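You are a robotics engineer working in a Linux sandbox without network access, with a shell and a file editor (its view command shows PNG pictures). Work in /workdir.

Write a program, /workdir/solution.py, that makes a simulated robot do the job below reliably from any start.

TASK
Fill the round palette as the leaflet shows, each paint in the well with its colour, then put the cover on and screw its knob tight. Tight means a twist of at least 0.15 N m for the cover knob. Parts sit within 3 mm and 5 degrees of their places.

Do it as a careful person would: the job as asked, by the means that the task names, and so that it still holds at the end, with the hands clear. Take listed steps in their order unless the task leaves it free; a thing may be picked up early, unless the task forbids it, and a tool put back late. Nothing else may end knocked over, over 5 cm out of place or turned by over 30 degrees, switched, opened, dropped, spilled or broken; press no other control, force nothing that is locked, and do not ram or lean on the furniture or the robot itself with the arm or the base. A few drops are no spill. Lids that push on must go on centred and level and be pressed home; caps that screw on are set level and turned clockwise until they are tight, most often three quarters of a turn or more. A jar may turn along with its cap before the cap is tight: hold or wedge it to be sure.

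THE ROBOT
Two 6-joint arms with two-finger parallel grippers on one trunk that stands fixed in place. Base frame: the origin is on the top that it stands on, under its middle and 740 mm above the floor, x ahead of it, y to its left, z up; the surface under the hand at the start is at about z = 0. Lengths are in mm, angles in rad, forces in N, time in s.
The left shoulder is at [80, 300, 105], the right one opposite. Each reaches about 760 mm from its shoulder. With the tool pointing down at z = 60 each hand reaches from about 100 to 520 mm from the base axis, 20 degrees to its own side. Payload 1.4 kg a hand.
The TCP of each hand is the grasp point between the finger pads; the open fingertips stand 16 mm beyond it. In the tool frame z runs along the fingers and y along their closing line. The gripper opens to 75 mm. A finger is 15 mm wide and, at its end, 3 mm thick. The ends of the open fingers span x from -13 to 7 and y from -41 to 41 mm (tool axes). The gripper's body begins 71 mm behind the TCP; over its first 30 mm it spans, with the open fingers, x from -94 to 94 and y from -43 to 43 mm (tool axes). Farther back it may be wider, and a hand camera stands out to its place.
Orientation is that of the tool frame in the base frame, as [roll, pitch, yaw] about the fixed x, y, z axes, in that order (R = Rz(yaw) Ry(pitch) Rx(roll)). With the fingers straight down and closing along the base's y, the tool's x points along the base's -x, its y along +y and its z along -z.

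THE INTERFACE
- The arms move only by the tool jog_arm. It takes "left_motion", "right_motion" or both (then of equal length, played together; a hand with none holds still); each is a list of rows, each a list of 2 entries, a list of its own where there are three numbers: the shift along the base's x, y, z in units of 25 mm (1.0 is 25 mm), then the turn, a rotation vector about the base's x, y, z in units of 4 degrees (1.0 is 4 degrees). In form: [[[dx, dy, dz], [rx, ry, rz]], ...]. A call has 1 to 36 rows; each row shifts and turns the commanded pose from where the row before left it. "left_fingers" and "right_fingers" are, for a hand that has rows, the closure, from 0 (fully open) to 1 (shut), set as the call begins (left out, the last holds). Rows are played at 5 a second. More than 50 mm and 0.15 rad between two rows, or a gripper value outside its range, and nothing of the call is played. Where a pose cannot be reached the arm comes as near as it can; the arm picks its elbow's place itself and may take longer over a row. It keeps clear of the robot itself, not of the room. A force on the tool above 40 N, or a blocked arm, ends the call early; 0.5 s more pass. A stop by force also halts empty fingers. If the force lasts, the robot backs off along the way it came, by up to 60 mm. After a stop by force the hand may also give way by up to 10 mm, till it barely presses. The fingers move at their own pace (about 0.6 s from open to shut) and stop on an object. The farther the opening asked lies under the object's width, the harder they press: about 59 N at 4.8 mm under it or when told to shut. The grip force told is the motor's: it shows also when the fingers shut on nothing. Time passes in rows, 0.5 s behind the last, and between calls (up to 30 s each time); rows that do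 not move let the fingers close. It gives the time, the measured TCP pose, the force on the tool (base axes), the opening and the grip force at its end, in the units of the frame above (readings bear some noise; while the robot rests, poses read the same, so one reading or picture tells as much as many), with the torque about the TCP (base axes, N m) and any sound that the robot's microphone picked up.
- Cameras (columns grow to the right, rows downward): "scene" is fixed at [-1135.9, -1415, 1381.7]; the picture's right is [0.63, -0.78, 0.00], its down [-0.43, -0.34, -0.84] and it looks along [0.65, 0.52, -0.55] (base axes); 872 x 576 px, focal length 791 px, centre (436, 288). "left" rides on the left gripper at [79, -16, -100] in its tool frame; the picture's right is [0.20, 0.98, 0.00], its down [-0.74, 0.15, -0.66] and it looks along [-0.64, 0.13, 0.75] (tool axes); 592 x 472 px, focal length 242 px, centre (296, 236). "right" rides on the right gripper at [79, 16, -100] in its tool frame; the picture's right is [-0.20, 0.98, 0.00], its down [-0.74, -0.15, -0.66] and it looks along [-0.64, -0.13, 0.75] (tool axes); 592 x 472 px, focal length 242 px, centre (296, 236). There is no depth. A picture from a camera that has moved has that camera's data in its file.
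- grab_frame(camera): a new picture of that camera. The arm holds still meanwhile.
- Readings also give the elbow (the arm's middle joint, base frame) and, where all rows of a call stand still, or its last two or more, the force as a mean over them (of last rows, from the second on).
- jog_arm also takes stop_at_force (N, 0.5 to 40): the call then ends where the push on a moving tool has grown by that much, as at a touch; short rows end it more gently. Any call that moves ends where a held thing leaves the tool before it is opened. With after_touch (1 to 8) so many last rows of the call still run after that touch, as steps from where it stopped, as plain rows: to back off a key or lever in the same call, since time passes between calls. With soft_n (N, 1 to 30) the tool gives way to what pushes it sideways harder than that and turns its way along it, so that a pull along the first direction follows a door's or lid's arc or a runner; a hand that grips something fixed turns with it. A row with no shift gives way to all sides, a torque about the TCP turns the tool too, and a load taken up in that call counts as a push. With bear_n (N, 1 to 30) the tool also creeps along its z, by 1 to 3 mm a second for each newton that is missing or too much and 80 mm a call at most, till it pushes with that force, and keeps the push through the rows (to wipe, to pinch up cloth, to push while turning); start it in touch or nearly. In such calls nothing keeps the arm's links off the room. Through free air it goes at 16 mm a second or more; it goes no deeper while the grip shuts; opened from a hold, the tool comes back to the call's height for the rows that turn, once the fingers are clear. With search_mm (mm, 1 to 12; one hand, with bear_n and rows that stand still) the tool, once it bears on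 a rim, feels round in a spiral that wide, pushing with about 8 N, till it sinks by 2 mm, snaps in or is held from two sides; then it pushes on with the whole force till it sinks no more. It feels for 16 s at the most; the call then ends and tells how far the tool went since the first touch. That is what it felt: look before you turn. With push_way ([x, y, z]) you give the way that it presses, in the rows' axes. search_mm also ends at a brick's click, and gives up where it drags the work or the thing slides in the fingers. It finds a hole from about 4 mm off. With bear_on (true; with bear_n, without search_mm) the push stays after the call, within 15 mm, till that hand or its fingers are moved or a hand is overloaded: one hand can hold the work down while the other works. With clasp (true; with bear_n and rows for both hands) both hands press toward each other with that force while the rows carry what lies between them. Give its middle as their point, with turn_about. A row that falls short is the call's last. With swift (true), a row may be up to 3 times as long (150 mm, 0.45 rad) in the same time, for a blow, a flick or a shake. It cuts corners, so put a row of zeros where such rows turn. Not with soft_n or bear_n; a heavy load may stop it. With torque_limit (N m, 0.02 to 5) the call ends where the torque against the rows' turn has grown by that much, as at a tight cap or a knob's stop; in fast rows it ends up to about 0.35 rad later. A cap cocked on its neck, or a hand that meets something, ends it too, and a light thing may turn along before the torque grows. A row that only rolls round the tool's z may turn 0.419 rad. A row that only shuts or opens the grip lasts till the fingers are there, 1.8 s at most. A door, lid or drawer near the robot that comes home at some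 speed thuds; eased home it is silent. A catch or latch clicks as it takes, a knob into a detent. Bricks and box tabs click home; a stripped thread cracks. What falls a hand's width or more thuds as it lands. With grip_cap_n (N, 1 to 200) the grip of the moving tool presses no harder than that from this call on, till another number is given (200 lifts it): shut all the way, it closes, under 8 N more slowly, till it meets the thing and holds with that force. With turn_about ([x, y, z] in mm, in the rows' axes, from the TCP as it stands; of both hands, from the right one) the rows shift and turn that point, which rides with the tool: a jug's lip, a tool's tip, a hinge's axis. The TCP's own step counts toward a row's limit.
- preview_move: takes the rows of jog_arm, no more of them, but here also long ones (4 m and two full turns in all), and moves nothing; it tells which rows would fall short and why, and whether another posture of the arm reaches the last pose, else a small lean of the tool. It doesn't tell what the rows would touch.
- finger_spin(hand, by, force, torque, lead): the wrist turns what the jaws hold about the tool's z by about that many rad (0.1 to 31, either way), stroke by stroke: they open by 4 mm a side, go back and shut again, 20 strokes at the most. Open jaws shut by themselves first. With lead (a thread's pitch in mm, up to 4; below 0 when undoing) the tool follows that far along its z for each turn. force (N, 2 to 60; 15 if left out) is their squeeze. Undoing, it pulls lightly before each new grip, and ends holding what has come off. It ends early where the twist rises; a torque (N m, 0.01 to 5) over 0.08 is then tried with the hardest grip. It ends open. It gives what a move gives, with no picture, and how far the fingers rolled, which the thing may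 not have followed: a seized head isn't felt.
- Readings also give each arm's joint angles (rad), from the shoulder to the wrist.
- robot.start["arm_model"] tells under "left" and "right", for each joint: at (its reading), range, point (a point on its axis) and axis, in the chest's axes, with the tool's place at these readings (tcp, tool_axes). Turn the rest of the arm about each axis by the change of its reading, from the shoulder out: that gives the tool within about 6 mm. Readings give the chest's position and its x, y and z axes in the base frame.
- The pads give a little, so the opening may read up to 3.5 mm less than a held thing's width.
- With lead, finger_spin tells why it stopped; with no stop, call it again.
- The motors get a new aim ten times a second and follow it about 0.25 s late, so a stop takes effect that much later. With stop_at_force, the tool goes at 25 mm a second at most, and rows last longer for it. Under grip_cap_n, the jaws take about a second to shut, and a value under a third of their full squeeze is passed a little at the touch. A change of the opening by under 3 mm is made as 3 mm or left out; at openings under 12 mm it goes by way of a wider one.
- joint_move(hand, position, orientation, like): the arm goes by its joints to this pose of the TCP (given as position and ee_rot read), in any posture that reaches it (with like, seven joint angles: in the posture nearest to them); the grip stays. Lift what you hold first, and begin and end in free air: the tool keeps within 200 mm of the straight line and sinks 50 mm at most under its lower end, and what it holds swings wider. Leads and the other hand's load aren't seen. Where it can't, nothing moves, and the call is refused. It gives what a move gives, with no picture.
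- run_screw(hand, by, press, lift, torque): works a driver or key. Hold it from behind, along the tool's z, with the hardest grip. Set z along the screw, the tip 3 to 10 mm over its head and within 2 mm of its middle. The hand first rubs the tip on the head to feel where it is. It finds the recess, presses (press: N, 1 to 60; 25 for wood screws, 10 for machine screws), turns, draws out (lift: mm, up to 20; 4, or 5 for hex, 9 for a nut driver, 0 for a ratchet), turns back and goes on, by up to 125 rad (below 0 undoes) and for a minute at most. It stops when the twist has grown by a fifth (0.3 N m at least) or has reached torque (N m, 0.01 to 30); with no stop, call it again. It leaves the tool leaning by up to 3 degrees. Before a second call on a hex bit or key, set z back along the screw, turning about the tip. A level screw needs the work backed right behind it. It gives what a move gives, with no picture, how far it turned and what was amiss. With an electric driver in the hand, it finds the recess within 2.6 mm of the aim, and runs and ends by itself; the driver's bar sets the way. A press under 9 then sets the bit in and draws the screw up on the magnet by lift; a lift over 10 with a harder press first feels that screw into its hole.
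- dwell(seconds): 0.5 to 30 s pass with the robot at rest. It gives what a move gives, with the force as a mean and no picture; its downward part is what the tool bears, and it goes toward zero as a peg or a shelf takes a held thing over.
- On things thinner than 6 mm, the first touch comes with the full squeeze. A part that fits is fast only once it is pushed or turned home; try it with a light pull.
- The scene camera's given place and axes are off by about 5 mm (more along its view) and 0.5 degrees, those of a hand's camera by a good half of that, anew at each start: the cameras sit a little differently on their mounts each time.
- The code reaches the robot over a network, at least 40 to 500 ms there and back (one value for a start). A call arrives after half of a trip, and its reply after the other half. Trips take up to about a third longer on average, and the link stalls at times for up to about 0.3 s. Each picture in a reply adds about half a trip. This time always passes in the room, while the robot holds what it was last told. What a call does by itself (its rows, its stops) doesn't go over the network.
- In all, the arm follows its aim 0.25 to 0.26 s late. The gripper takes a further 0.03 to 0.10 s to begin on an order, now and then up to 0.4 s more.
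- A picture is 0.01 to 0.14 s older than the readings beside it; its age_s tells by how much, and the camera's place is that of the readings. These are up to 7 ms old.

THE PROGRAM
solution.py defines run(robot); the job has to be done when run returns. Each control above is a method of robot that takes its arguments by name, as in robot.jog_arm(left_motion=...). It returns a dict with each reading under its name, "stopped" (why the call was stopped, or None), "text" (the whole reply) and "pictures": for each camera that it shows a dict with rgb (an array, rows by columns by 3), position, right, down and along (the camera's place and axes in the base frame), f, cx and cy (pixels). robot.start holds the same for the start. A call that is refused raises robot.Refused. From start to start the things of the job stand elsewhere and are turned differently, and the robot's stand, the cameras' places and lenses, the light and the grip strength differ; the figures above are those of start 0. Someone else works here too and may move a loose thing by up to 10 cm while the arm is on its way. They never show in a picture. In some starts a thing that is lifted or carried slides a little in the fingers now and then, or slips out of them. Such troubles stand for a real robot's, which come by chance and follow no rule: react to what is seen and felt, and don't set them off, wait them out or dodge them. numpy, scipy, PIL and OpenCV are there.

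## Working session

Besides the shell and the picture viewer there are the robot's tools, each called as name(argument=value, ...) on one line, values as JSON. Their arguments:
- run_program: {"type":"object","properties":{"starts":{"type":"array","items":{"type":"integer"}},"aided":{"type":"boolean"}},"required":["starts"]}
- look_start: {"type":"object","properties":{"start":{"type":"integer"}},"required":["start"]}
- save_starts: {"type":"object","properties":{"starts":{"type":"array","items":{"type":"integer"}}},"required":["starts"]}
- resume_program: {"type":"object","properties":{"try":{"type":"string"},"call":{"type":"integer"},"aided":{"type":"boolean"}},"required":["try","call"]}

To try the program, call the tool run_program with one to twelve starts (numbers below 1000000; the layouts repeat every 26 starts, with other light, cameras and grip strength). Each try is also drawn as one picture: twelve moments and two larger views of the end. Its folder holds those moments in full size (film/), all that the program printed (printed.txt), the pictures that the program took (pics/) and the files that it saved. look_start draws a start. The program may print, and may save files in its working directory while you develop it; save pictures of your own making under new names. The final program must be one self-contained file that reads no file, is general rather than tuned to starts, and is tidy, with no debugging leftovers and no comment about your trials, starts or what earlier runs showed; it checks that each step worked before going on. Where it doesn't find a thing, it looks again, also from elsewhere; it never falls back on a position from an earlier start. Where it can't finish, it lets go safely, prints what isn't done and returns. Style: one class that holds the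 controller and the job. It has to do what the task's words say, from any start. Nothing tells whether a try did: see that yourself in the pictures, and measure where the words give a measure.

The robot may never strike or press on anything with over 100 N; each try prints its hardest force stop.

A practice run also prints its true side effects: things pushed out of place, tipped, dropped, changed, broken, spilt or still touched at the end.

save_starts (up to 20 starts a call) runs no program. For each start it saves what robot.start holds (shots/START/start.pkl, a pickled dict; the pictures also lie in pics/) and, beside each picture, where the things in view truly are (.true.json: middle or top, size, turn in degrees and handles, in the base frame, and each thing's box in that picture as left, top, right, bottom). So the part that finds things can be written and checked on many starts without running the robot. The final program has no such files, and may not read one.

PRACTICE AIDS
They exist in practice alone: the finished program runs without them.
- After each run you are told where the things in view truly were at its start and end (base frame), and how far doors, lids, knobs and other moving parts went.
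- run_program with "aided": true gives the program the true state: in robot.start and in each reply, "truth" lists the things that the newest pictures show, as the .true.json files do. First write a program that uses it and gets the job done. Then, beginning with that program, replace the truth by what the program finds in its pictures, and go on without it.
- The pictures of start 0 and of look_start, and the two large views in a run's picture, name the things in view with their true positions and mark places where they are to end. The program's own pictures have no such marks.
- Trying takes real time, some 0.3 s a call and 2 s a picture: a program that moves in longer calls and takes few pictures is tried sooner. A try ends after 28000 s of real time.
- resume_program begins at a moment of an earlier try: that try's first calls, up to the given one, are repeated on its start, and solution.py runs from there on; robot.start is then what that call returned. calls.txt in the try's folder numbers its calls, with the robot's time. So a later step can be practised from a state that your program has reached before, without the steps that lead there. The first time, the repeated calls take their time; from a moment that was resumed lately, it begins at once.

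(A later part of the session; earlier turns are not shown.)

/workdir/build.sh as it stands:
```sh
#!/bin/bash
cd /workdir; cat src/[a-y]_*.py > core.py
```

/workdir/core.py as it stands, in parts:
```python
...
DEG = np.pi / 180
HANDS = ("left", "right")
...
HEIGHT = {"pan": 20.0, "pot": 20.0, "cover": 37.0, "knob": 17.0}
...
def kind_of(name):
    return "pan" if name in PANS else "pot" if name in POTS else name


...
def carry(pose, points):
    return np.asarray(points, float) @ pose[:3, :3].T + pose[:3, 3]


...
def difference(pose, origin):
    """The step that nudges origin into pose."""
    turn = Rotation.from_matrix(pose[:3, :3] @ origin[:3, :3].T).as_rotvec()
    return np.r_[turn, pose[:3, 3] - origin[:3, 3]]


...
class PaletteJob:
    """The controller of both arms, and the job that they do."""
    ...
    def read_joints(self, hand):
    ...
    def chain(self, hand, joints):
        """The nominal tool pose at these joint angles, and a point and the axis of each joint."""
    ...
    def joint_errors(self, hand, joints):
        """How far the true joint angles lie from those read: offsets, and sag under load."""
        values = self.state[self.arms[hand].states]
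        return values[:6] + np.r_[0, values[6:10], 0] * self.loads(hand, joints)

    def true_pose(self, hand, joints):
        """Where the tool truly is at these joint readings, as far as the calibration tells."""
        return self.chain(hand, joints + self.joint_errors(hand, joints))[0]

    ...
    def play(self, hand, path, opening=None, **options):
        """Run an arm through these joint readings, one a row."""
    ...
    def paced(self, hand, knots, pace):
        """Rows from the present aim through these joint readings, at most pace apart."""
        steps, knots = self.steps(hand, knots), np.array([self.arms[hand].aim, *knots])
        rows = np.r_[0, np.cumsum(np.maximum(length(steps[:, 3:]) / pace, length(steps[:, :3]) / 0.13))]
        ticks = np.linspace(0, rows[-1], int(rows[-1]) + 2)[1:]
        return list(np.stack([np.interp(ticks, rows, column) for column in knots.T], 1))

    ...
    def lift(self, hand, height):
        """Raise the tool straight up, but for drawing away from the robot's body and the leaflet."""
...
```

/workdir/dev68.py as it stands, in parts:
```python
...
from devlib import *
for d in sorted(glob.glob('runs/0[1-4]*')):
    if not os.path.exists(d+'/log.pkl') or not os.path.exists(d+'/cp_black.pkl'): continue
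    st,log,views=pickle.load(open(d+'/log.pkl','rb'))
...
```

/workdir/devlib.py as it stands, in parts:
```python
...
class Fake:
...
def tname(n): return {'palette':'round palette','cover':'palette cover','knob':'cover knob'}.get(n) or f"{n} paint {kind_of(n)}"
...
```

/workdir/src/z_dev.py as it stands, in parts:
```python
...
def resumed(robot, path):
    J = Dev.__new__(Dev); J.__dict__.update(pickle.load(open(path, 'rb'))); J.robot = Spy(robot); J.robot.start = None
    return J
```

```bash
cd /workdir && cat > dev69.py <<'E'
import sys
from devlib import *
for d,h,lo,hi in (('040_start64','right',163,198),('023_start38','right',174,186),('040_start70','left',371,386),('040_start73','right',199,212),('040_start74','left',119,144)):
    st,log,views=pickle.load(open('runs/'+d+'/log.pkl','rb')); J=PaletteJob(Fake(st)); print(d)
    for n,name,kw,r in log:
        if lo<=n<=hi and name=='jog_arm' and h+'_motion' in kw:
            J.readings=r; j=J.read_joints(h); tool,pts,ax=J.chain(h,j)
            tau=(ax*(np.array(r[h+'_moment'])+np.cross(tool[:3,3]-pts,r[h+'_contact_force'])/1000)).sum(1)
            m=np.array(kw[h+'_motion'])
            print(n,len(m),np.round(r[h+'_joint angles'],3)[[1,3,4]].tolist(),'tau',np.round(tau,2).tolist(),'shift',np.round(m[:,0].sum(0)*25).tolist(),'turn',np.round(m[:,1].sum(0)*4,1).tolist(),np.round(r[h+'_position']).tolist(),'SHORT' if 'out of reach' in r['text'] else '')
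E
python3 dev69.py
```

```text
040_start64
163 13 [0.545, 1.4, 1.133] tau [-0.67, 0.1, 0.38, 0.31, -0.26, -0.01] shift [0.0, -2.0, -21.0] turn [-0.5, 0.4, -0.2] [463.0, -212.0, 56.0] 
165 25 [0.552, 1.457, 1.063] tau [-0.07, -0.14, 0.12, 0.2, -0.08, -0.05] shift [-1.0, 1.0, -19.0] turn [-0.3, 0.1, 0.3] [463.0, -213.0, 39.0] 
166 3 [0.552, 1.459, 1.059] tau [0.18, 0.06, 0.11, 0.07, 0.09, 0.0] shift [0.0, 0.0, 0.0] turn [0.0, 0.0, 0.0] [464.0, -213.0, 39.0] 
167 3 [0.548, 1.375, 1.164] tau [-0.17, 0.65, 0.41, -0.04, -0.0, 0.0] shift [1.0, -1.0, 33.0] turn [0.1, -0.7, -0.1] [462.0, -213.0, 61.0] 
169 10 [0.979, 0.593, 1.408] tau [-0.38, 2.05, 2.51, 2.05, 0.1, -0.42] shift [-1.0, 185.0, -4.0] turn [0.8, 0.8, 11.1] [480.0, -18.0, 71.0] 
171 10 [1.049, 0.504, 1.386] tau [0.05, -0.41, -0.68, -0.82, 0.02, 0.13] shift [6.0, 9.0, -6.0] turn [0.8, -1.0, 0.2] [492.0, -2.0, 61.0] 
172 11 [0.998, 0.63, 1.424] tau [-0.04, -0.18, -0.79, -1.12, -0.04, 0.13] shift [-22.0, -16.0, -3.0] turn [-3.9, 5.1, 0.1] [466.0, -19.0, 52.0] 
174 15 [1.023, 0.667, 1.426] tau [0.03, 0.99, 1.11, 0.74, 0.15, -0.18] shift [2.0, 1.0, -16.0] turn [0.1, 0.0, 0.0] [460.0, -26.0, 32.0] 
175 14 [1.002, 0.658, 1.422] tau [-0.02, 0.38, 0.35, 0.19, 0.04, -0.07] shift [10.0, 8.0, 7.0] turn [2.4, -2.8, -0.0] [463.0, -23.0, 44.0] 
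177 3 [1.002, 0.667, 1.422] tau [0.17, -0.02, 0.08, 0.11, 0.12, -0.08] shift [0.0, 0.0, 0.0] turn [0.0, 0.0, 0.0] [461.0, -24.0, 41.0] 
178 10 [1.002, 0.654, 1.429] tau [0.17, 0.07, -0.65, -1.09, 0.06, 0.13] shift [-66.0, -52.0, 74.0] turn [-3.8, 5.1, -3.4] [463.0, -24.0, 44.0] SHORT
180 3 [1.0, 0.667, 1.431] tau [0.04, -0.67, -1.06, -1.1, -0.01, 0.13] shift [0.0, 0.0, 0.0] turn [0.0, 0.0, 0.0] [460.0, -25.0, 42.0] 
181 9 [0.981, 0.691, 1.436] tau [0.08, -0.08, -0.81, -1.17, 0.02, 0.15] shift [-51.0, -39.0, 75.0] turn [-0.6, 0.9, -3.4] [456.0, -29.0, 46.0] SHORT
183 3 [0.979, 0.693, 1.436] tau [0.37, -0.05, -0.92, -1.32, 0.11, 0.18] shift [0.0, 0.0, 0.0] turn [0.0, 0.0, 0.0] [456.0, -29.0, 46.0] 
184 9 [0.965, 0.696, 1.44] tau [0.31, 0.08, -0.73, -1.19, 0.1, 0.14] shift [-48.0, -37.0, 74.0] turn [-0.1, 0.3, -3.4] [455.0, -29.0, 51.0] SHORT
186 3 [0.965, 0.696, 1.438] tau [0.2, -0.13, -0.7, -0.98, 0.08, 0.1] shift [0.0, 0.0, 0.0] turn [0.0, 0.0, 0.0] [455.0, -29.0, 51.0] 
187 8 [0.951, 0.703, 1.442] tau [0.6, -0.57, -1.15, -1.28, 0.17, 0.16] shift [-45.0, -34.0, 68.0] turn [-0.1, 0.3, -3.1] [454.0, -30.0, 55.0] SHORT
189 3 [0.951, 0.703, 1.442] tau [0.07, -0.27, -0.79, -1.0, 0.02, 0.14] shift [0.0, 0.0, 0.0] turn [0.0, 0.0, 0.0] [454.0, -30.0, 55.0] 
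190 8 [0.93, 0.726, 1.445] tau [0.08, -0.43, -0.94, -1.08, -0.03, 0.18] shift [-43.0, -33.0, 64.0] turn [-0.2, 0.3, -3.1] [450.0, -32.0, 60.0] SHORT
192 3 [0.93, 0.728, 1.445] tau [-0.03, 0.35, -0.63, -1.22, -0.0, 0.16] shift [0.0, 0.0, 0.0] turn [0.0, 0.0, 0.0] [451.0, -33.0, 60.0] 
193 7 [0.908, 0.75, 1.449] tau [0.51, -0.59, -1.77, -2.01, 0.09, 0.28] shift [-41.0, -33.0, 59.0] turn [-0.2, 0.3, -3.1] [447.0, -36.0, 65.0] SHORT
195 3 [0.908, 0.75, 1.449] tau [-0.05, 0.06, -0.66, -1.04, 0.02, 0.14] shift [0.0, 0.0, 0.0] turn [0.0, 0.0, 0.0] [447.0, -36.0, 64.0] 
196 7 [0.894, 0.759, 1.452] tau [-0.27, 0.71, 0.3, -0.26, 0.0, 0.03] shift [-38.0, -29.0, 55.0] turn [-0.1, 0.4, -2.7] [445.0, -37.0, 68.0] SHORT
197 3 [0.894, 0.761, 1.45] tau [-0.07, 0.13, -0.22, -0.5, 0.05, 0.03] shift [0.0, 0.0, 0.0] turn [0.0, 0.0, 0.0] [446.0, -37.0, 69.0] 
198 6 [0.873, 0.778, 1.454] tau [0.34, -0.56, -0.72, -0.64, 0.1, 0.06] shift [-36.0, -28.0, 51.0] turn [-0.1, 0.2, -2.7] [442.0, -40.0, 73.0] SHORT
023_start38
174 3 [0.543, 1.377, 1.164] tau [-0.26, 0.79, 0.87, 0.35, -0.02, -0.07] shift [-0.0, -0.0, 33.0] turn [-0.0, -0.5, -0.2] [462.0, -212.0, 63.0] 
176 10 [0.977, 0.595, 1.408] tau [-0.86, 1.82, 2.37, 2.01, -0.11, -0.35] shift [-0.0, 184.0, -5.0] turn [1.1, 0.9, 11.0] [480.0, -19.0, 71.0] 
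178 10 [1.033, 0.562, 1.4] tau [0.66, 0.33, -0.13, -0.51, 0.22, 0.03] shift [5.0, 8.0, -10.0] turn [0.5, -0.6, 0.1] [480.0, -10.0, 53.0] 
180 3 [1.037, 0.559, 1.403] tau [0.0, -0.38, -0.84, -1.03, -0.01, 0.12] shift [0.0, 0.0, 0.0] turn [0.0, 0.0, 0.0] [480.0, -9.0, 52.0] 
181 7 [0.826, 0.681, 1.449] tau [-0.15, -0.75, -1.64, -1.82, -0.12, 0.29] shift [-30.0, -22.0, 66.0] turn [0.9, -0.6, -2.4] [456.0, -27.0, 119.0] 
182 3 [0.826, 0.686, 1.435] tau [0.33, -0.78, -0.83, -0.58, 0.05, 0.12] shift [0.0, 0.0, 0.0] turn [0.0, 0.0, 0.0] [458.0, -26.0, 118.0] SHORT
184 3 [0.826, 0.688, 1.435] tau [-0.08, -0.17, -0.73, -0.89, -0.02, 0.13] shift [0.0, 0.0, 0.0] turn [0.0, 0.0, 0.0] [458.0, -26.0, 118.0] 
185 1 [0.696, 0.864, 1.408] tau [0.35, -0.82, -1.91, -1.79, -0.03, 0.28] shift [-1.0, -1.0, 9.0] turn [-0.1, 0.2, 0.0] [437.0, -43.0, 129.0] 
186 3 [0.698, 0.869, 1.407] tau [0.29, -0.23, -0.79, -0.8, 0.07, 0.16] shift [0.0, 0.0, 0.0] turn [0.0, 0.0, 0.0] [436.0, -42.0, 128.0] 
040_start70
372 11 [1.004, 0.504, 1.354] tau [0.38, 0.11, 0.02, -0.17, 0.17, -0.13] shift [248.0, -197.0, -59.0] turn [-5.3, 2.0, 36.6] [558.0, 120.0, 86.0] 
373 8 [1.04, 0.501, 1.325] tau [0.55, -0.12, -0.28, -0.48, 0.21, -0.06] shift [-1.0, 0.0, -0.0] turn [0.0, 0.1, 0.0] [564.0, 114.0, 70.0] 
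375 3 [1.051, 0.482, 1.316] tau [0.17, -0.13, -0.51, -0.84, 0.08, -0.01] shift [0.0, 0.0, 0.0] turn [0.0, 0.0, 0.0] [568.0, 113.0, 70.0] 
376 9 [0.956, 0.454, 1.292] tau [-0.86, 4.34, 4.75, 4.05, 0.04, -0.68] shift [24.0, -7.0, 58.0] turn [-2.4, -11.4, -1.4] [577.0, 110.0, 130.0] 
377 3 [0.976, 0.443, 1.299] tau [0.33, 1.15, 0.5, -0.22, 0.2, -0.09] shift [0.0, 0.0, 0.0] turn [0.0, 0.0, 0.0] [577.0, 110.0, 122.0] 
379 20 [0.99, 0.569, 1.356] tau [0.56, 1.39, 1.84, 1.57, 0.07, 0.34] shift [-20.0, 4.0, -59.0] turn [33.0, -3.1, -128.5] [548.0, 114.0, 74.0] 
381 10 [0.974, 0.696, 1.37] tau [-0.13, -0.06, -0.22, -0.26, -0.0, -0.05] shift [3.0, -2.0, -13.0] turn [-0.3, -0.8, -0.3] [524.0, 124.0, 46.0] 
383 15 [0.929, 0.869, 1.246] tau [-0.07, 0.28, 0.09, -0.07, -0.01, 0.01] shift [-3.0, 5.0, -22.0] turn [0.0, -0.0, -0.3] [520.0, 128.0, 24.0] 
385 3 [0.929, 0.869, 1.246] tau [0.02, 0.01, 0.01, 0.01, -0.02, 0.02] shift [0.0, 0.0, 0.0] turn [0.0, 0.0, 0.0] [520.0, 127.0, 25.0] 
386 3 [0.918, 0.724, 1.368] tau [0.12, 0.7, 1.52, 1.53, -0.05, 0.29] shift [-2.0, 0.0, 29.0] turn [0.2, 0.3, -0.1] [522.0, 126.0, 66.0] 
040_start73
200 9 [0.951, 0.648, 1.354] tau [-0.37, 0.86, 1.69, 1.76, -0.13, -0.22] shift [39.0, 185.0, -5.0] turn [9.1, -0.1, 4.7] [478.0, -25.0, 68.0] 
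202 11 [1.026, 0.545, 1.337] tau [-0.14, -0.53, -0.67, -0.61, -0.09, 0.1] shift [7.0, 11.0, -9.0] turn [0.6, -0.6, -0.1] [490.0, -7.0, 59.0] 
203 10 [1.025, 0.564, 1.337] tau [-0.14, 0.56, 0.75, 0.64, -0.06, -0.09] shift [-7.0, -4.0, -2.0] turn [-1.1, 1.8, 0.2] [486.0, -8.0, 55.0] 
205 15 [0.993, 0.73, 1.285] tau [-0.16, -1.49, -2.38, -2.12, -0.06, 0.29] shift [-5.0, -3.0, -22.0] turn [-0.5, 0.9, -0.3] [471.0, -19.0, 27.0] 
206 14 [0.963, 0.724, 1.248] tau [-0.42, 0.83, 1.74, 1.74, -0.09, -0.22] shift [10.0, 7.0, 7.0] turn [1.9, -2.6, -0.0] [481.0, -12.0, 44.0] 
208 3 [0.969, 0.738, 1.236] tau [0.0, -0.29, -0.59, -0.58, -0.0, 0.07] shift [0.0, 0.0, 0.0] turn [0.0, 0.0, 0.0] [481.0, -13.0, 38.0] 
209 8 [0.867, 0.586, 1.379] tau [-0.63, 0.97, 1.22, 0.91, -0.19, -0.11] shift [-36.0, -25.0, 79.0] turn [-1.5, 2.8, -1.4] [477.0, -16.0, 124.0] 
210 3 [0.869, 0.586, 1.381] tau [0.13, -0.07, -0.41, -0.69, 0.05, 0.07] shift [0.0, 0.0, 0.0] turn [0.0, 0.0, 0.0] [477.0, -16.0, 123.0] 
212 15 [-0.119, 1.932, 1.267] tau [0.07, 0.03, -0.13, -0.23, 0.08, 0.0] shift [-180.0, -292.0, 5.0] turn [2.6, 10.4, -91.2] [270.0, -330.0, 124.0] 
040_start74
120 17 [0.96, 0.604, 1.382] tau [0.56, 1.92, 2.32, 1.84, -0.02, 0.37] shift [238.0, -243.0, -54.0] turn [6.4, -2.1, -116.8] [528.0, 70.0, 80.0] 
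122 10 [0.963, 0.66, 1.395] tau [-0.23, -0.18, -0.7, -0.84, -0.04, -0.19] shift [9.0, -3.0, -6.0] turn [-1.3, -2.0, -0.1] [516.0, 75.0, 62.0] 
124 15 [0.93, 0.789, 1.297] tau [-0.42, -0.44, -1.32, -1.38, -0.11, -0.21] shift [1.0, 0.0, -17.0] turn [-0.0, -0.2, 0.1] [516.0, 77.0, 46.0] 
126 12 [-0.168, 1.719, 1.19] tau [0.41, -0.31, -1.14, -0.78, 0.21, -0.07] shift [-240.0, 62.0, 140.0] turn [-24.5, -0.3, 71.4] [279.0, 138.0, 191.0] 
128 16 [0.939, 0.635, 1.382] tau [-0.14, 1.06, 1.63, 1.43, 0.15, -0.38] shift [237.0, -49.0, -114.0] turn [-9.3, 27.2, 102.6] [534.0, 80.0, 84.0] 
130 10 [0.934, 0.717, 1.398] tau [-0.03, -0.3, -0.7, -0.72, -0.05, 0.11] shift [4.0, -3.0, -11.0] turn [0.0, -1.2, 1.1] [518.0, 87.0, 63.0] 
132 15 [0.904, 0.838, 1.295] tau [-0.73, 1.14, 1.53, 1.16, -0.13, -0.19] shift [0.0, -0.0, -21.0] turn [-0.2, -0.3, 0.1] [519.0, 86.0, 47.0] 
134 14 [0.904, 0.855, 1.281] tau [0.43, -0.28, -0.29, -0.17, 0.09, 0.04] shift [-0.0, 0.0, -3.0] turn [0.1, 0.1, -0.0] [517.0, 84.0, 43.0] 
136 14 [0.902, 0.853, 1.283] tau [0.04, 0.25, 0.09, -0.06, 0.02, 0.01] shift [0.0, 1.0, -1.0] turn [0.2, -0.0, 0.0] [518.0, 86.0, 44.0] 
138 3 [0.902, 0.855, 1.283] tau [0.28, -0.07, -0.03, 0.02, 0.02, 0.06] shift [0.0, 0.0, 0.0] turn [0.0, 0.0, 0.0] [517.0, 86.0, 44.0] 
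139 3 [0.902, 0.852, 1.285] tau [0.3, -0.25, 0.09, 0.28, 0.02, -0.01] shift [0.0, 0.0, 0.0] turn [0.0, 0.0, 0.0] [518.0, 86.0, 44.0] 
141 3 [0.902, 0.85, 1.285] tau [-0.34, -0.26, -0.32, -0.21, -0.16, 0.02] shift [0.0, 0.0, 0.0] turn [0.0, 0.0, 0.0] [518.0, 85.0, 44.0] 
142 8 [0.775, 0.794, 1.435] tau [0.47, -0.75, -2.07, -2.21, -0.07, 0.42] shift [-35.0, 12.0, 81.0] turn [0.3, 0.0, -2.9] [496.0, 92.0, 116.0] 
143 3 [0.773, 0.799, 1.435] tau [0.28, 0.33, 0.35, 0.15, 0.13, -0.03] shift [0.0, 0.0, 0.0] turn [0.0, 0.0, 0.0] [495.0, 93.0, 115.0] 
```

```bash
cd /workdir && cat mk.sh src/z_reent.py; grep checkpoint runs/040_start64/notes.txt; cat > src/z_pitch.py <<'E'
def run(robot):
    J = resumed(robot, '/workdir/runs/040_start64/cp_green.pkl'); h = 'right'
    J.lift(h, 40)
    for sh, el in ((0.45, 1.3), (0.65, 0.9), (0.85, 0.65), (0.93, 0.5)):
        q = np.array([0.68, sh, el - np.pi / 2, 1.26 - np.pi / 2, 0, 0])
        J.play(h, J.paced(h, [q], 15) + [q] * 3)
        out = []
        for p in np.r_[np.arange(1.26, 1.535, 0.03), 1.44, 1.38, 1.32, 1.26]:
            q[3] = p - np.pi / 2
            try: J.play(h, [q.copy()] * 3); m = ''
            except Failure as e: m = 'SHORT'
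            r = J.readings; a = r['right_joint angles']
            out.append('%.2f: %.3f %.3f %.3f M%.2f %s' % (p, a[1], a[3], a[4], J.chain(h, q)[2][3] @ r['right_moment'], m))
        print(sh, el, r['right_position']); print('\n'.join(out))
E
./mk.sh pitch
```

```text
#!/bin/bash
cd /workdir; ./build.sh; cat core.py src/z_dev.py src/z_$1.py > solution.py; python3 -c "import solution"
class Reentry(Dev):
    def go_back(s, z, yaws):
        s.strokes += 1
        if s.strokes in (1, 5): raise Failure('test stop with closed fingers')
        super().go_back(z, yaws)
        if s.strokes in (3, 10): raise Failure('test stop with open fingers')
def run(robot):
    import glob
    def off(d):
        cp = pickle.load(open(d, 'rb'))
        return length(np.array(robot.start['pictures']['right']['position']) - (frame(cp['readings']['right_position'], Rotation.from_euler('xyz', cp['readings']['right_ee_rot']).as_rotvec()) @ cp['arms']['right'].mount)[:3, 3])
    d = min(glob.glob('/workdir/runs/023_start*/cp_cover.pkl'), key=off); cp = pickle.load(open(d, 'rb'))
    J = Reentry.__new__(Reentry); J.__dict__.update(cp); J.robot = Spy(robot); J.robot.start = None; J.CP = False; J.strokes = 0
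    try:
        J.do('cover'); J.do('knob'); print('done'); J.leave()
    except Failure as e: print('FAILED', e)
    finally:
        J.dump()
[10 t=16] checkpoint black
[30 t=50] checkpoint grey
[47 t=78] checkpoint brown
[64 t=107] checkpoint pink
[97 t=167] checkpoint red
[114 t=197] checkpoint orange
[149 t=258] checkpoint yellow
[168 t=291] checkpoint green
```

resume_program(try="040_start64", call=168, aided=true)

```text
start 64: the program ran to its end; ended at 367 s after 61 calls; force stops 0; side effects: none; picture: runs/041_start64/film.png
truly, at the start (base frame, mm): round palette middle [389.0, -221.0, 35.0], turned -89.0 degrees; blue paint pan middle [192.0, -89.0, 10.0], turned -31.0 degrees; red paint pan middle [360.0, -47.0, 10.0], turned -17.0 degrees; green paint pan middle [468.0, -39.0, 10.0], turned 12.0 degrees; yellow paint pan middle [225.0, 44.0, 10.0], turned 28.0 degrees; purple paint pan middle [384.0, 75.0, 10.0], turned 18.0 degrees; orange paint pan middle [505.0, 69.0, 10.0], turned 19.0 degrees; teal paint pan middle [299.0, 175.0, 10.0], turned -5.0 degrees; pink paint pan middle [396.0, 180.0, 10.0], turned 17.0 degrees; grey paint pot middle [236.0, -378.0, 10.0], turned -124.0 degrees; black paint pot middle [176.0, -363.0, 10.0], turned -71.0 degrees; brown paint pot middle [163.0, -459.0, 10.0], turned -105.0 degrees; palette cover middle [412.0, -465.0, 18.0], turned -90.0 degrees; cover knob middle [570.0, 102.0, 9.0], turned -78.0 degrees; palette leaflet middle [638.0, -200.0, 133.0], turned -90.0 degrees; saucer middle [57.0, -535.0, 14.0], turned -90.0 degrees
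truly, at the end (base frame, mm): round palette middle [389.0, -221.0, 35.0], turned -89.0 degrees; blue paint pan middle [192.0, -89.0, 10.0], turned -31.0 degrees; red paint pan middle [390.0, -295.0, 22.0], turned -89.0 degrees; green paint pan middle [468.0, -39.0, 10.0], turned 12.0 degrees; yellow paint pan middle [463.0, -220.0, 22.0], turned 1.0 degrees; purple paint pan middle [384.0, 75.0, 10.0], turned 18.0 degrees; orange paint pan middle [442.0, -273.0, 22.0], turned -44.0 degrees; teal paint pan middle [299.0, 175.0, 10.0], turned -5.0 degrees; pink paint pan middle [338.0, -274.0, 22.0], turned -134.0 degrees; grey paint pot middle [403.0, -245.0, 22.0], turned -153.0 degrees; black paint pot middle [403.0, -197.0, 22.0], turned 80.0 degrees; brown paint pot middle [360.0, -222.0, 22.0], turned -43.0 degrees; palette cover middle [412.0, -465.0, 18.0], turned -90.0 degrees; cover knob middle [570.0, 102.0, 9.0], turned -78.0 degrees; palette leaflet middle [638.0, -200.0, 133.0], turned -90.0 degrees
0.45 1.3 [351.8, -65.2, 112.7]
1.26: 0.466 1.285 1.272 M0.01 
1.29: 0.466 1.283 1.300 M-0.00 
1.32: 0.466 1.283 1.323 M-0.02 
1.35: 0.466 1.283 1.351 M-0.02 
1.38: 0.466 1.283 1.386 M-0.09 
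1.41: 0.466 1.283 1.408 M-0.06 
1.44: 0.466 1.285 1.436 M-0.05 
1.47: 0.466 1.285 1.468 M-0.03 
1.50: 0.464 1.285 1.497 M-0.02 
1.53: 0.464 1.286 1.499 M-0.14 
1.44: 0.464 1.288 1.456 M0.07 
1.38: 0.464 1.288 1.400 M0.06 
1.32: 0.464 1.288 1.337 M-0.00 
1.26: 0.464 1.286 1.272 M-0.03 
0.65 0.9 [417.4, -13.2, 141.8]
1.26: 0.644 0.894 1.264 M0.02 
1.29: 0.644 0.894 1.290 M-0.01 
1.32: 0.644 0.894 1.318 M-0.01 
1.35: 0.644 0.894 1.353 M-0.03 
1.38: 0.644 0.908 1.374 M-0.02 
1.41: 0.644 0.902 1.408 M-0.00 
1.44: 0.646 0.899 1.436 M-0.03 
1.47: 0.646 0.895 1.466 M-0.02 
1.50: 0.649 0.888 1.475 M-0.09 
1.53: 0.651 0.892 1.477 M-0.15 
1.44: 0.651 0.885 1.459 M-0.02 
1.38: 0.654 0.880 1.398 M-0.03 
1.32: 0.654 0.881 1.333 M0.02 
1.26: 0.654 0.880 1.283 M-0.00 
0.85 0.65 [454.9, 16.7, 121.8]
1.26: 0.846 0.639 1.265 M0.01 
1.29: 0.852 0.625 1.300 M0.04 
1.32: 0.853 0.635 1.323 M0.01 
1.35: 0.853 0.627 1.361 M-0.04 
1.38: 0.860 0.606 1.403 M0.00 
1.41: 0.862 0.621 1.422 M-0.04 
1.44: 0.866 0.625 1.428 M-0.08 
1.47: 0.857 0.623 1.429 M-0.22 
1.50: 0.860 0.618 1.433 M-0.22 
1.53: 0.857 0.644 1.438 M-0.29 
1.44: 0.862 0.602 1.424 M-0.18 
1.38: 0.860 0.606 1.414 M0.00 
1.32: 0.862 0.620 1.344 M0.03 
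1.26: 0.862 0.607 1.293 M-0.01 
0.93 0.5 [473.7, 33.6, 116.9]
1.26: 0.934 0.454 1.281 M-0.09 
1.29: 0.946 0.445 1.312 M-0.03 
1.32: 0.949 0.450 1.349 M-0.03 
1.35: 0.956 0.463 1.365 M-0.05 
1.38: 0.946 0.463 1.361 M-0.18 
1.41: 0.955 0.461 1.375 M-0.16 
1.44: 0.946 0.497 1.386 M-0.27 
1.47: 0.948 0.492 1.395 M-0.25 
1.50: 0.935 0.464 1.372 M-0.51 
1.53: 0.944 0.494 1.398 M-0.42 
1.44: 0.944 0.445 1.365 M-0.40 
1.38: 0.970 0.449 1.372 M-0.06 
1.32: 0.955 0.457 1.344 M-0.02 
1.26: 0.972 0.433 1.300 M0.04
```

```bash
cd /workdir && cat > dev70.py <<'E'
import sys
from devlib import *
R=[]
for d in sorted(glob.glob('runs/0[1-4]*')):
    if not os.path.exists(d+'/log.pkl') or not os.path.exists(d+'/cp_black.pkl'): continue
    st,log,views=pickle.load(open(d+'/log.pkl','rb'))
    if st is None or not st.get('truth'): continue
    J=PaletteJob(Fake(st)); L={n:r for n,name,kw,r in log}
    for v in views:
        if not v['held'] or len(v['state'])!=len(J.state): continue
        t=next((t for t in L[v['n']].get('truth') or [] if t['name']==tname(v['held'])),None)
        if t is None: continue
        h=v['hand']; J.readings=v['readings']; J.state=v['state'].copy(); q=J.read_joints(h)
        read=J.chain(h,q)[0]; est=J.true_pose(h,q)
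        mid=carry(est@v['grip'],[0,0,HEIGHT[kind_of(v['held'])]/2])
        true=est[:3,3]+np.array(t['centre'])-mid
        rot=difference(est,read)[:3]
        R.append(np.r_[int(d.split('start')[1])%26,HANDS.index(h),q,true-read[:3,3],est[:3,3]-read[:3,3],rot,int(d[5:8]),v['n']])
R=np.array(R); np.save('tmp/tcp.npy',R); print(R.shape)
def loc(v): c,s=np.cos(R[:,2]),np.sin(R[:,2]); return np.stack([c*v[:,0]+s*v[:,1],-s*v[:,0]+c*v[:,1],v[:,2]],1)
T,E,W=loc(R[:,8:11]),loc(R[:,11:14]),loc(R[:,14:17])
ok=np.abs(T).max(1)<40
for h in (1,0):
  for l in range(26):
    m=ok&(R[:,0]==l)&(R[:,1]==h)
    if m.sum()>3: print(h,l,m.sum(),'true-read',np.round(T[m].mean(0),1),np.round(T[m].std(0),1),'est-read',np.round(E[m].mean(0),1),np.round(E[m].std(0),1),'rot',np.round(W[m].mean(0)/DEG,1),'true-est sd',np.round((T-E)[m].std(0),1))
E
python3 dev70.py
```

```text
(3346, 19)
1 0 87 true-read [-1.5 -2.7 -1.3] [1.6 4.1 1.9] est-read [-7.7 -0.9 -1.7] [1.  0.9 1.4] rot [-0.7  1.8  2. ] true-est sd [1.5 4.  1.3]
1 1 99 true-read [ 3.5  6.4 -0.5] [3.3 4.8 1.3] est-read [14.3  6.4 -0.9] [0.8 2.1 1.1] rot [-0.1 -3.6  1.3] true-est sd [3.4 4.5 0.8]
1 2 119 true-read [-0.4  1.8 -0.2] [1.  1.3 1.7] est-read [ 4.1 -0.  -0.8] [0.7 1.4 1.2] rot [ 1.  -0.9 -0.2] true-est sd [1.2 2.1 1.3]
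1 3 100 true-read [-0.6  3.3  0.4] [1.2 1.2 2.1] est-read [ 4.3  1.4 -0.4] [1.  1.6 1.8] rot [ 2.2 -1.  -1.2] true-est sd [1.2 2.1 1.2]
1 4 116 true-read [-2.5 -1.7  0.4] [2.5 3.7 1.7] est-read [-6.6 -4.6 -0.6] [1.7 2.3 1.3] rot [ 0.8  1.4 -3.1] true-est sd [2.  3.  1.4]
1 5 164 true-read [-3.5 -3.  -2.5] [2.1 4.1 2.6] est-read [-7.   1.4 -3. ] [1.4 1.4 2.5] rot [-0.1  1.6  0.4] true-est sd [1.9 3.9 1.8]
1 6 90 true-read [ 0.8  0.3 -0.9] [2.3 1.4 1.8] est-read [ 2.   4.3 -1.8] [1.9 2.4 1.3] rot [-1.  -0.8  4.3] true-est sd [2.  2.3 1.6]
1 7 94 true-read [-0.2 -0.8 -1.2] [1.1 1.7 1.9] est-read [-1.2  3.3 -2.1] [1.3 1.6 1.7] rot [-0.8  0.3  2.3] true-est sd [1.1 2.3 1.8]
1 8 169 true-read [-6.3 -6.8 -4.5] [3.2 2.2 2.5] est-read [ -8.7 -10.1  -5.5] [1.8 4.  2.7] rot [-0.2  2.1 -2.6] true-est sd [2.7 3.4 2.2]
1 9 94 true-read [-2.4 -4.8 -1. ] [2.3 4.9 1.7] est-read [-12.1  -7.5  -1.4] [1.6 2.  1.4] rot [-0.5  2.9 -2.7] true-est sd [2.  4.5 1. ]
1 10 96 true-read [-3.3 -3.2 -1.8] [2.5 3.5 2.2] est-read [-7.1 -5.8 -2.2] [1.4 3.  1.7] rot [-0.1  1.5 -2.5] true-est sd [1.9 2.9 1.4]
1 11 84 true-read [-0.   0.7 -0.5] [1.8 1.6 1.1] est-read [ 2.9 -2.6 -0.7] [0.9 0.8 0.6] rot [-0.9 -1.1  1.6] true-est sd [1.5 1.4 1. ]
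1 12 66 true-read [-3.9 -5.9 -2.5] [4.5 7.9 2.3] est-read [-17.3  -9.1  -3.3] [1.8 4.2 2.2] rot [-1.1  4.  -3.1] true-est sd [3.7 6.4 1.6]
1 13 154 true-read [-0.7 -3.1 -0.5] [1.4 3.2 1.6] est-read [-5.6 -6.4 -1.3] [3.4 1.3 1.5] rot [-1.7  1.2 -1.1] true-est sd [3.2 3.  1.2]
1 14 207 true-read [ 0.7 -0.1 -1.2] [2.9 3.  2.3] est-read [-2.2 -7.1 -1.6] [2.  2.3 1.7] rot [1.  0.3 2.9] true-est sd [1.5 2.4 1.9]
1 15 92 true-read [-1.8 -0.7 -0.1] [3.1 1.8 1.3] est-read [-3.   2.5 -0.6] [1.9 1.4 0.8] rot [ 0.7  0.8 -3.7] true-est sd [1.8 1.3 1. ]
1 16 65 true-read [-2.2 -0.6 -0.3] [2.  5.4 1.7] est-read [-8.5  0.7 -1. ] [1.5 1.4 1.6] rot [-0.3  1.8  2.2] true-est sd [1.8 4.8 1.3]
1 17 109 true-read [-6.3 -4.  -1.5] [4.4 4.3 2.8] est-read [-10.7  -2.8  -2.2] [3.1 3.8 2.7] rot [ 2.3  2.8 -4.9] true-est sd [2.8 3.3 1.3]
1 18 94 true-read [-3.9 -7.8 -1.4] [2.9 5.4 2. ] est-read [-13.5  -0.1  -2.2] [1.2 1.2 2. ] rot [-0.9  3.3  0.9] true-est sd [2.8 5.4 1.4]
1 19 92 true-read [-2.  -2.7 -1.1] [1.7 4.  1.8] est-read [-8.3 -9.5 -1.8] [0.8 2.9 1.5] rot [-0.   1.9 -0.7] true-est sd [1.7 3.5 1.5]
1 20 98 true-read [ 1.9  5.6 -0.6] [3.8 6.5 2.3] est-read [16.8  8.9 -1.3] [2.3 4.1 1.6] rot [-1.1 -4.  -3.7] true-est sd [3.3 6.3 2. ]
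1 21 141 true-read [-6.3 -8.1 -3.3] [6.3 9.  3.1] est-read [-22.8  -8.1  -4.3] [1.8 3.2 3.4] rot [ 0.8  5.3 -2.4] true-est sd [5.6 7.9 2.3]
1 22 94 true-read [-1.1 -2.5 -0.4] [1.  2.1 1.7] est-read [-4.4  1.8 -0.9] [1.3 1.6 1.5] rot [-1.7  1.4  2.8] true-est sd [1.1 2.7 1.1]
1 23 152 true-read [-1.8 -3.  -0.6] [3.6 4.9 2.2] est-read [-9.9 -7.1 -0.3] [2.9 2.5 2.3] rot [ 2.   2.7 -0.2] true-est sd [2.5 4.5 1.5]
1 24 47 true-read [ 1.   3.1 -0.3] [2.  2.7 1.7] est-read [ 8.9 -3.6 -0.7] [1.7 2.  0.9] rot [-0.4 -2.  -3.2] true-est sd [2.  3.8 1.7]
1 25 41 true-read [ 2.   5.1 -0.7] [2.8 4.3 1.8] est-read [13.1 10.5 -1.5] [0.7 2.4 1.4] rot [-0.7 -3.3 -0.2] true-est sd [3.1 3.9 1.6]
0 0 16 true-read [-2.5  8.1 -3.5] [2.  3.4 1.6] est-read [-7.7  2.  -2.7] [0.9 1.4 2.1] rot [2.8 2.4 1.2] true-est sd [2.2 3.  1.3]
0 1 24 true-read [-3.   0.3 -3.8] [1.6 1.3 2. ] est-read [-3.7  8.  -2.8] [2.3 3.1 1.8] rot [-2.3  0.5  2.8] true-est sd [3.3 2.2 1. ]
0 2 18 true-read [ 2.2 -2.1 -2.8] [1.3 0.9 2.2] est-read [ 6.1  3.6 -1. ] [1.4 1.2 0.8] rot [ 0.2 -1.4 -1.7] true-est sd [1.2 1.2 1.6]
0 3 28 true-read [ 4.7 -2.8 -2.4] [1.9 0.7 2. ] est-read [ 8.1  3.7 -0.9] [2.4 0.9 1.2] rot [ 0.2 -1.5 -5. ] true-est sd [2.7 1.  1.7]
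0 4 22 true-read [ 4.3 -2.5 -3.7] [1.7 1.2 2.3] est-read [ 5.8 -3.6 -1.7] [1.6 1.4 1. ] rot [ 0.9 -1.5 -3.1] true-est sd [2.2 1.4 1.8]
0 5 28 true-read [-4.8  7.8 -1.2] [3.4 4.3 1.2] est-read [-10.8   4.9  -0.8] [2.7 1.5 1.4] rot [1.3 2.8 1.2] true-est sd [2.5 4.3 1. ]
0 6 20 true-read [-7.8 11.1 -4.2] [5.5 4.4 3.2] est-read [-12.3   8.8  -2.9] [3.  2.9 2.9] rot [-0.4  3.8  0.4] true-est sd [5.8 4.9 1.7]
0 7 16 true-read [-7.9 12.6 -3.7] [2.5 2.5 2.8] est-read [-14.7  10.9  -3. ] [2.  1.6 3. ] rot [1.2 3.7 4. ] true-est sd [3.7 3.8 1.7]
0 8 53 true-read [ 3.5 -3.2 -2.7] [2.2 5.5 2.9] est-read [11.4 -2.6 -2.4] [1.3 2.1 2.6] rot [ 2.8 -3.4 -0.9] true-est sd [2.3 5.5 1.1]
0 9 20 true-read [-0.5  1.9 -4. ] [1.  1.4 2.6] est-read [-0.5 -5.3 -2.4] [1.1 1.2 2.8] rot [ 0.5  0.4 -3. ] true-est sd [0.9 1.7 2.4]
0 10 16 true-read [ 1.8 -4.7 -2.3] [0.8 1.4 1.5] est-read [ 5.7 -4.5 -1.4] [1.3 1.3 0.7] rot [ 0.2 -1.8 -1.5] true-est sd [1.6 2.5 1. ]
0 11 27 true-read [ 0.5 -2.2 -2.4] [1.1 0.8 1.5] est-read [ 4.2 -0.2 -1.6] [0.8 0.7 1.2] rot [ 0.6 -1.2  1.7] true-est sd [1.2 1.1 1.2]
0 12 18 true-read [ 2.1 -0.7 -0.3] [1.7 0.8 1.3] est-read [ 1.4 -9.3 -0.2] [1.1 3.6 1. ] rot [ 2.2 -0.5 -1.9] true-est sd [1.1 3.3 0.9]
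0 13 20 true-read [-1.8  0.6 -2.9] [1.1 0.9 1.7] est-read [ 0.1 -3.4 -1.5] [1.3 0.7 0.9] rot [-0.2 -0.1 -0.3] true-est sd [1.2 1.2 1.6]
0 14 38 true-read [ 3.1 -4.8 -2.9] [2.  1.8 2.4] est-read [ 8.8 -5.3 -1.5] [1.4 1.9 1.8] rot [ 1.2 -2.2 -1.1] true-est sd [2.3 2.8 1.5]
0 15 20 true-read [ 0.2  3.6 -2.1] [1.5 1.9 1.2] est-read [-3.7  3.8 -1.7] [0.9 0.5 0.9] rot [ 0.7  0.9 -1.4] true-est sd [1.3 1.7 1.3]
0 16 10 true-read [-4.5 10.3 -3.3] [3.7 4.8 0.9] est-read [-12.3   4.8  -2.5] [1.6 1.1 1.1] rot [ 0.3  3.4 -3.1] true-est sd [2.8 4.1 1.1]
0 17 32 true-read [-1.4 -3.9 -2.9] [1.8 2.3 2.1] est-read [ 1.5 -4.  -1.8] [2.7 1.6 2. ] rot [-0.8 -1.1  2.2] true-est sd [2.1 2.2 1.8]
0 18 24 true-read [-9.6 15.2 -5.3] [5.7 6.4 2.8] est-read [-18.3   6.   -4. ] [2.7 2.3 2.7] rot [1.2 5.  0.4] true-est sd [5.7 6.4 1.9]
0 19 20 true-read [ 0.9 -8.8 -2.7] [2.6 2.  3.7] est-read [  6.8 -11.7  -0.8] [1.1 3.  2.3] rot [ 0.6 -2.2  1.1] true-est sd [2.5 4.  2.8]
0 20 20 true-read [ 0.3  4.2 -1.7] [1.4 2.6 1.8] est-read [-3.2 16.1 -0.8] [1.5 2.3 1.1] rot [ 2.   0.8 -0.3] true-est sd [2.1 3.6 1.1]
0 21 38 true-read [-0.3  1.9 -1.8] [1.  1.1 1.4] est-read [-2.6 -8.6 -0.8] [1.2 2.  1.3] rot [ 0.6  0.5 -2.1] true-est sd [1.3 2.4 0.9]
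0 22 20 true-read [-9.1 14.3 -5.5] [4.6 4.5 3.1] est-read [-16.5   9.4  -4.2] [2.  2.3 2.9] rot [0.7 4.8 1.4] true-est sd [4.3 5.4 2.1]
0 23 14 true-read [ 1.1 -1.9 -1.2] [1.  0.7 2.5] est-read [ 1.3 -5.3  0.9] [1.1 2.2 1.4] rot [ 1.  -0.6 -1.4] true-est sd [1.7 2.3 2.8]
0 24 8 true-read [ 5.6 -9.2 -1.9] [5.4 4.6 2. ] est-read [16.1 -2.1 -1.4] [1.1 1.9 1.6] rot [ 1.4 -4.  -0.5] true-est sd [5.5 5.5 0.9]
0 25 12 true-read [-5.9  5.3 -4.3] [2.8 1.4 1.6] est-read [-9.4 11.8 -3.2] [2.2 3.9 1.8] rot [-1.8  2.2  2.6] true-est sd [2.5 3.9 1.3]
```

```bash
cd /workdir && cat > dev71.py <<'E'
import sys
from devlib import *
R=np.load('tmp/tcp.npy'); seen=set(); out=[]
for d in sorted(glob.glob('runs/0[1-4]*'))[::-1]:
    if not os.path.exists(d+'/log.pkl') or not os.path.exists(d+'/cp_knob.pkl') and 'start64' not in d: continue
    st,log,views=pickle.load(open(d+'/log.pkl','rb'))
    l=int(d.split('start')[1])%26
    if st is None or not st.get('truth') or l in seen: continue
    seen.add(l); J=PaletteJob(Fake(st)); L={n:r for n,name,kw,r in log}
    for h in HANDS:
        rows=[]; rhs=[]
        if len(views[-1]['state'])!=len(J.state): continue
        for v in views:
            if not v['held'] or v['hand']!=h: continue
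            t=next((t for t in L[v['n']].get('truth') or [] if t['name']==tname(v['held'])),None)
            if t is None: continue
            J.readings=v['readings']; J.state=v['state'].copy(); q=J.read_joints(h); est=J.true_pose(h,q)
            mid=carry(est@v['grip'],[0,0,HEIGHT[kind_of(v['held'])]/2]); e=np.array(t['centre'])-mid
            if np.abs(e).max()>45: continue
            r=mid-J.arms[h].base
            rows+=[[1,0,-r[1]],[0,1,r[0]]]; rhs+=[e[0],e[1]]; state=v['state']
        if len(rows)<8: continue
        A,b=np.array(rows),np.array(rhs); x=np.linalg.lstsq(A,b,rcond=None)[0]
        J.readings=st; J.state=state.copy(); q=J.read_joints(h); J.state[J.arms[h].states.start]+=x[2]
        e0=J.true_pose(h,q)[:3,3]-J.chain(h,q)[0][:3,3]
        out.append((h,l,np.round(x[:2],1),round(x[2]/DEG,1),round((A@x-b).std(),1),np.round(e0,1),np.round(J.joint_errors(h,q)/DEG,1)))
for o in sorted(out,key=lambda o:o[:2])[::-1]: print(*o)
E
python3 dev71.py
```

```text
right 25 [-14.    1.2] -1.9 1.1 [12.9  1.1 -1. ] [ 0.3 -0.3  0.  -3.1 -0.8 -2.3]
right 24 [-9.2 -0.8] 0.6 1.2 [ 9.2 -0.5 -0.3] [-0.1  0.1 -0.4 -1.8 -0.5 -2.4]
right 23 [11.3 -0.4] 1.4 1.3 [-11.6   0.8   0.5] [-0.6  0.1  0.4  2.5  2.1  2. ]
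right 22 [3.  2.2] -0.9 1.1 [-4.4 -2.   0.2] [ 0.7  0.4 -0.3  1.3 -1.7  1.5]
right 21 [21.  -1.9] 2.0 1.2 [-20.9   1.9   0.4] [-0.  -0.   1.   4.1  0.6 -0.7]
right 20 [-17.4  -2.5] -1.7 1.2 [16.5  3.7 -0.1] [ 0.4 -0.2 -0.4 -3.6 -1.1 -5.6]
right 19 [7.3 0.6] 1.6 1.4 [-7.7 -1.1  0.5] [ 0.  -0.3  0.6  1.3 -0.2  0.8]
right 18 [12.5  1. ] -0.3 1.2 [-12.   -0.3   0.4] [ 0.5  0.3  0.2  2.7 -1.   0.2]
right 17 [ 9.5 -4.1] 1.6 1.4 [-9.4  3.9 -0.3] [-0.6  0.4  0.2  2.2  1.9 -2.9]
right 16 [7.8 1. ] -0.3 1.2 [-4.2  5.8  0.3] [ 0.3 -0.4  0.7  1.3 -0.7  1.5]
right 15 [ 2.6 -2.6] -0.0 1.0 [-2.7  3.4  0.2] [-0.1  0.   0.1  0.6  0.6 -3.5]
right 14 [2.4 1.9] 1.0 1.5 [-2.9 -2.1 -0.8] [-0.3 -0.1  0.5  0.3  0.9  4. ]
right 13 [6.1 1.6] 0.7 1.1 [-6.2 -1.4  0.6] [ 0.7 -0.   0.2  1.3 -2.1 -1. ]
right 12 [16.1 -2.7] 1.6 3.4 [-16.1  -1.2   0.7] [ 0.2 -0.2  1.   3.  -1.3 -2. ]
right 11 [-4.   1.9] 0.2 0.8 [ 1.4 -4.1  1.2] [ 0.4 -0.3  0.3 -1.  -0.9  1.5]
right 10 [ 5.5 -1.7] 1.3 1.3 [-6.6  1.1 -0.1] [ 0.1 -0.2  0.5  1.1 -0.2 -1.4]
right 9 [11.1  0.8] 1.0 1.2 [-11.5   0.1   1.2] [ 0.1  0.   0.3  2.5 -0.7 -2. ]
right 8 [ 6.4 -0.9] 1.9 1.3 [-6.6 -1.4 -3.2] [ 0.1  0.2  0.7  1.  -0.3 -0.6]
right 7 [0.2 1.8] -1.0 1.2 [-0.4 -1.  -0.7] [ 0.4 -0.   0.2 -0.1 -0.9  1.1]
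right 6 [-3.   3.1] -1.2 1.2 [ 3.4 -3.9 -0.6] [ 0.3 -0.3  0.4 -1.2 -1.2  2.8]
right 5 [ 6.4 -0.5] -0.2 1.3 [-6.4  1.1 -3.3] [ 0.4  0.3  0.7  0.9 -0.5  0.1]
right 4 [ 5.6 -2.2] 1.2 1.4 [-5.2  3.1  0.3] [ 0.  -0.2  0.5  0.8  0.5 -2.2]
right 3 [-4.8 -2.5] 0.2 1.0 [4.4 3.2 0.1] [-0.6  0.  -0.2 -0.9  2.2 -0.3]
right 2 [-4.7 -1.5] 0.1 1.2 [ 4.6  0.8 -0.8] [-0.3  0.  -0.  -1.1  0.8  0. ]
right 1 [-14.9   1.9] -1.3 0.9 [13.8 -0.8 -1.2] [-0.  -0.2 -0.1 -3.2 -0.4 -0.5]
right 0 [6.7 2.1] -0.3 1.0 [-6.8 -1.4 -0.3] [ 0.4  0.1  0.3  1.4 -0.9  1.4]
left 25 [6.7 1.2] -2.1 1.1 [-8.  -1.  -0.8] [ 0.7 -0.1  0.7  1.3 -1.9 -0.4]
left 24 [-17.9  -2.4] 0.9 1.5 [18.5  2.9  0.2] [-0.  -0.  -0.7 -3.8  1.3  0.7]
left 23 [-2.6 -1.4] 1.1 1.3 [2.1 1.7 3.1] [-0.7 -0.3 -0.4 -0.1  2.1  0.3]
left 22 [14.   0.6] -0.6 2.2 [-16.7   3.7   3.5] [ 0.4  0.5 -0.6  4.6  0.5  0.3]
left 21 [ 1.7 -0.5] 1.5 1.1 [-1.   1.4  1.4] [-0.2 -0.1 -0.1  0.3  0.7 -0.6]
left 20 [ 2.5 -1.5] -2.1 1.3 [-2.8  3.9  0.7] [-0.5  0.1 -0.1  0.8  1.6 -2.4]
left 19 [-9.8 -0.2] 1.5 1.2 [ 7.5 -1.7  0.6] [-0.3 -0.6  0.3 -2.1  0.9  3.2]
left 18 [17.5  1.9] -0.6 2.6 [-21.4   4.4   0.4] [-0.   0.6  0.3  4.9  1.6  0.5]
left 17 [-3.9  1.4] 0.3 1.9 [ 5.4 -2.7  0.3] [ 0.4 -0.3  0.1 -1.4 -1.2  1.9]
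left 16 [12.3  0.2] -0.5 1.2 [-11.2   1.9   0. ] [-0.2  0.3  0.2  2.6  0.1 -3.5]
left 15 [ 3.7 -1.7] -0.3 1.0 [-2.3  2.1  0.4] [-0.1  0.1 -0.1  0.7  0.7 -1.4]
left 14 [-8.8  1. ] 0.9 1.2 [11.4 -0.   1.1] [-0.8 -0.  -0.7 -2.1  1.8  0.6]
left 13 [0.1 2.4] 0.4 1.4 [-0.3 -2.  -0.9] [-0.  -0.2  0.4 -0.3 -0.5  0.2]
left 12 [-2.3 -3.4] 1.7 1.6 [ 3.3  2.4 -0.7] [-0.6 -0.2  0.2 -1.   2.2  0.2]
left 11 [-5.2  1.3] 0.1 0.9 [ 5.1 -0.3  0.7] [-0.1 -0.2 -0.1 -1.1  0.6  1.7]
left 10 [-6.5 -1.3] 0.9 0.9 [ 5.   1.1 -0.8] [-0.2 -0.6  0.7 -1.9  0.7 -0.5]
left 9 [0.8 0.6] 1.0 1.2 [0.2 1.2 0.6] [-0.2  0.3 -0.5  0.4  0.4 -1.3]
left 8 [-12.6  -0.3] 1.6 0.8 [12.2  1.4  0.2] [-0.8 -0.5  0.1 -3.   2.8  2.1]
left 7 [11.2  0.2] -1.0 1.1 [-13.8   3.3   1.9] [0.1 0.1 0.1 3.3 1.7 2.7]
left 6 [14.8  8.8] -2.2 2.8 [-10.1  -5.2  -1.3] [-0.6  1.1 -0.6  3.  -1.2 -1.9]
left 5 [ 9.5 -0.1] -0.5 1.5 [-9.1  1.8  1.1] [-0.2  0.   0.1  2.1  1.4  1.2]
left 4 [-5.2 -1.5] 0.9 0.9 [6.4 2.4 0. ] [-0.8  0.  -0.3 -1.3  2.2 -1. ]
left 3 [-7.2 -1.8] 0.0 1.2 [8.6 4.2 0.2] [-0.   0.1 -0.6 -1.5  0.2 -5.1]
left 2 [-4.8 -0.5] -0.2 0.9 [ 5.3  1.2 -1.3] [ 0.  -0.2  0.4 -1.6 -0.1 -1.8]
left 1 [0.3 3.6] -1.9 1.4 [-0.  -2.2  1. ] [ 0.6 -0.1 -0.1  0.1 -1.9  0.1]
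left 0 [9.5 0.9] -0.1 1.4 [-8.1  0.4  0.5] [-1.1  0.2  0.   1.9  3.   2.1]
```

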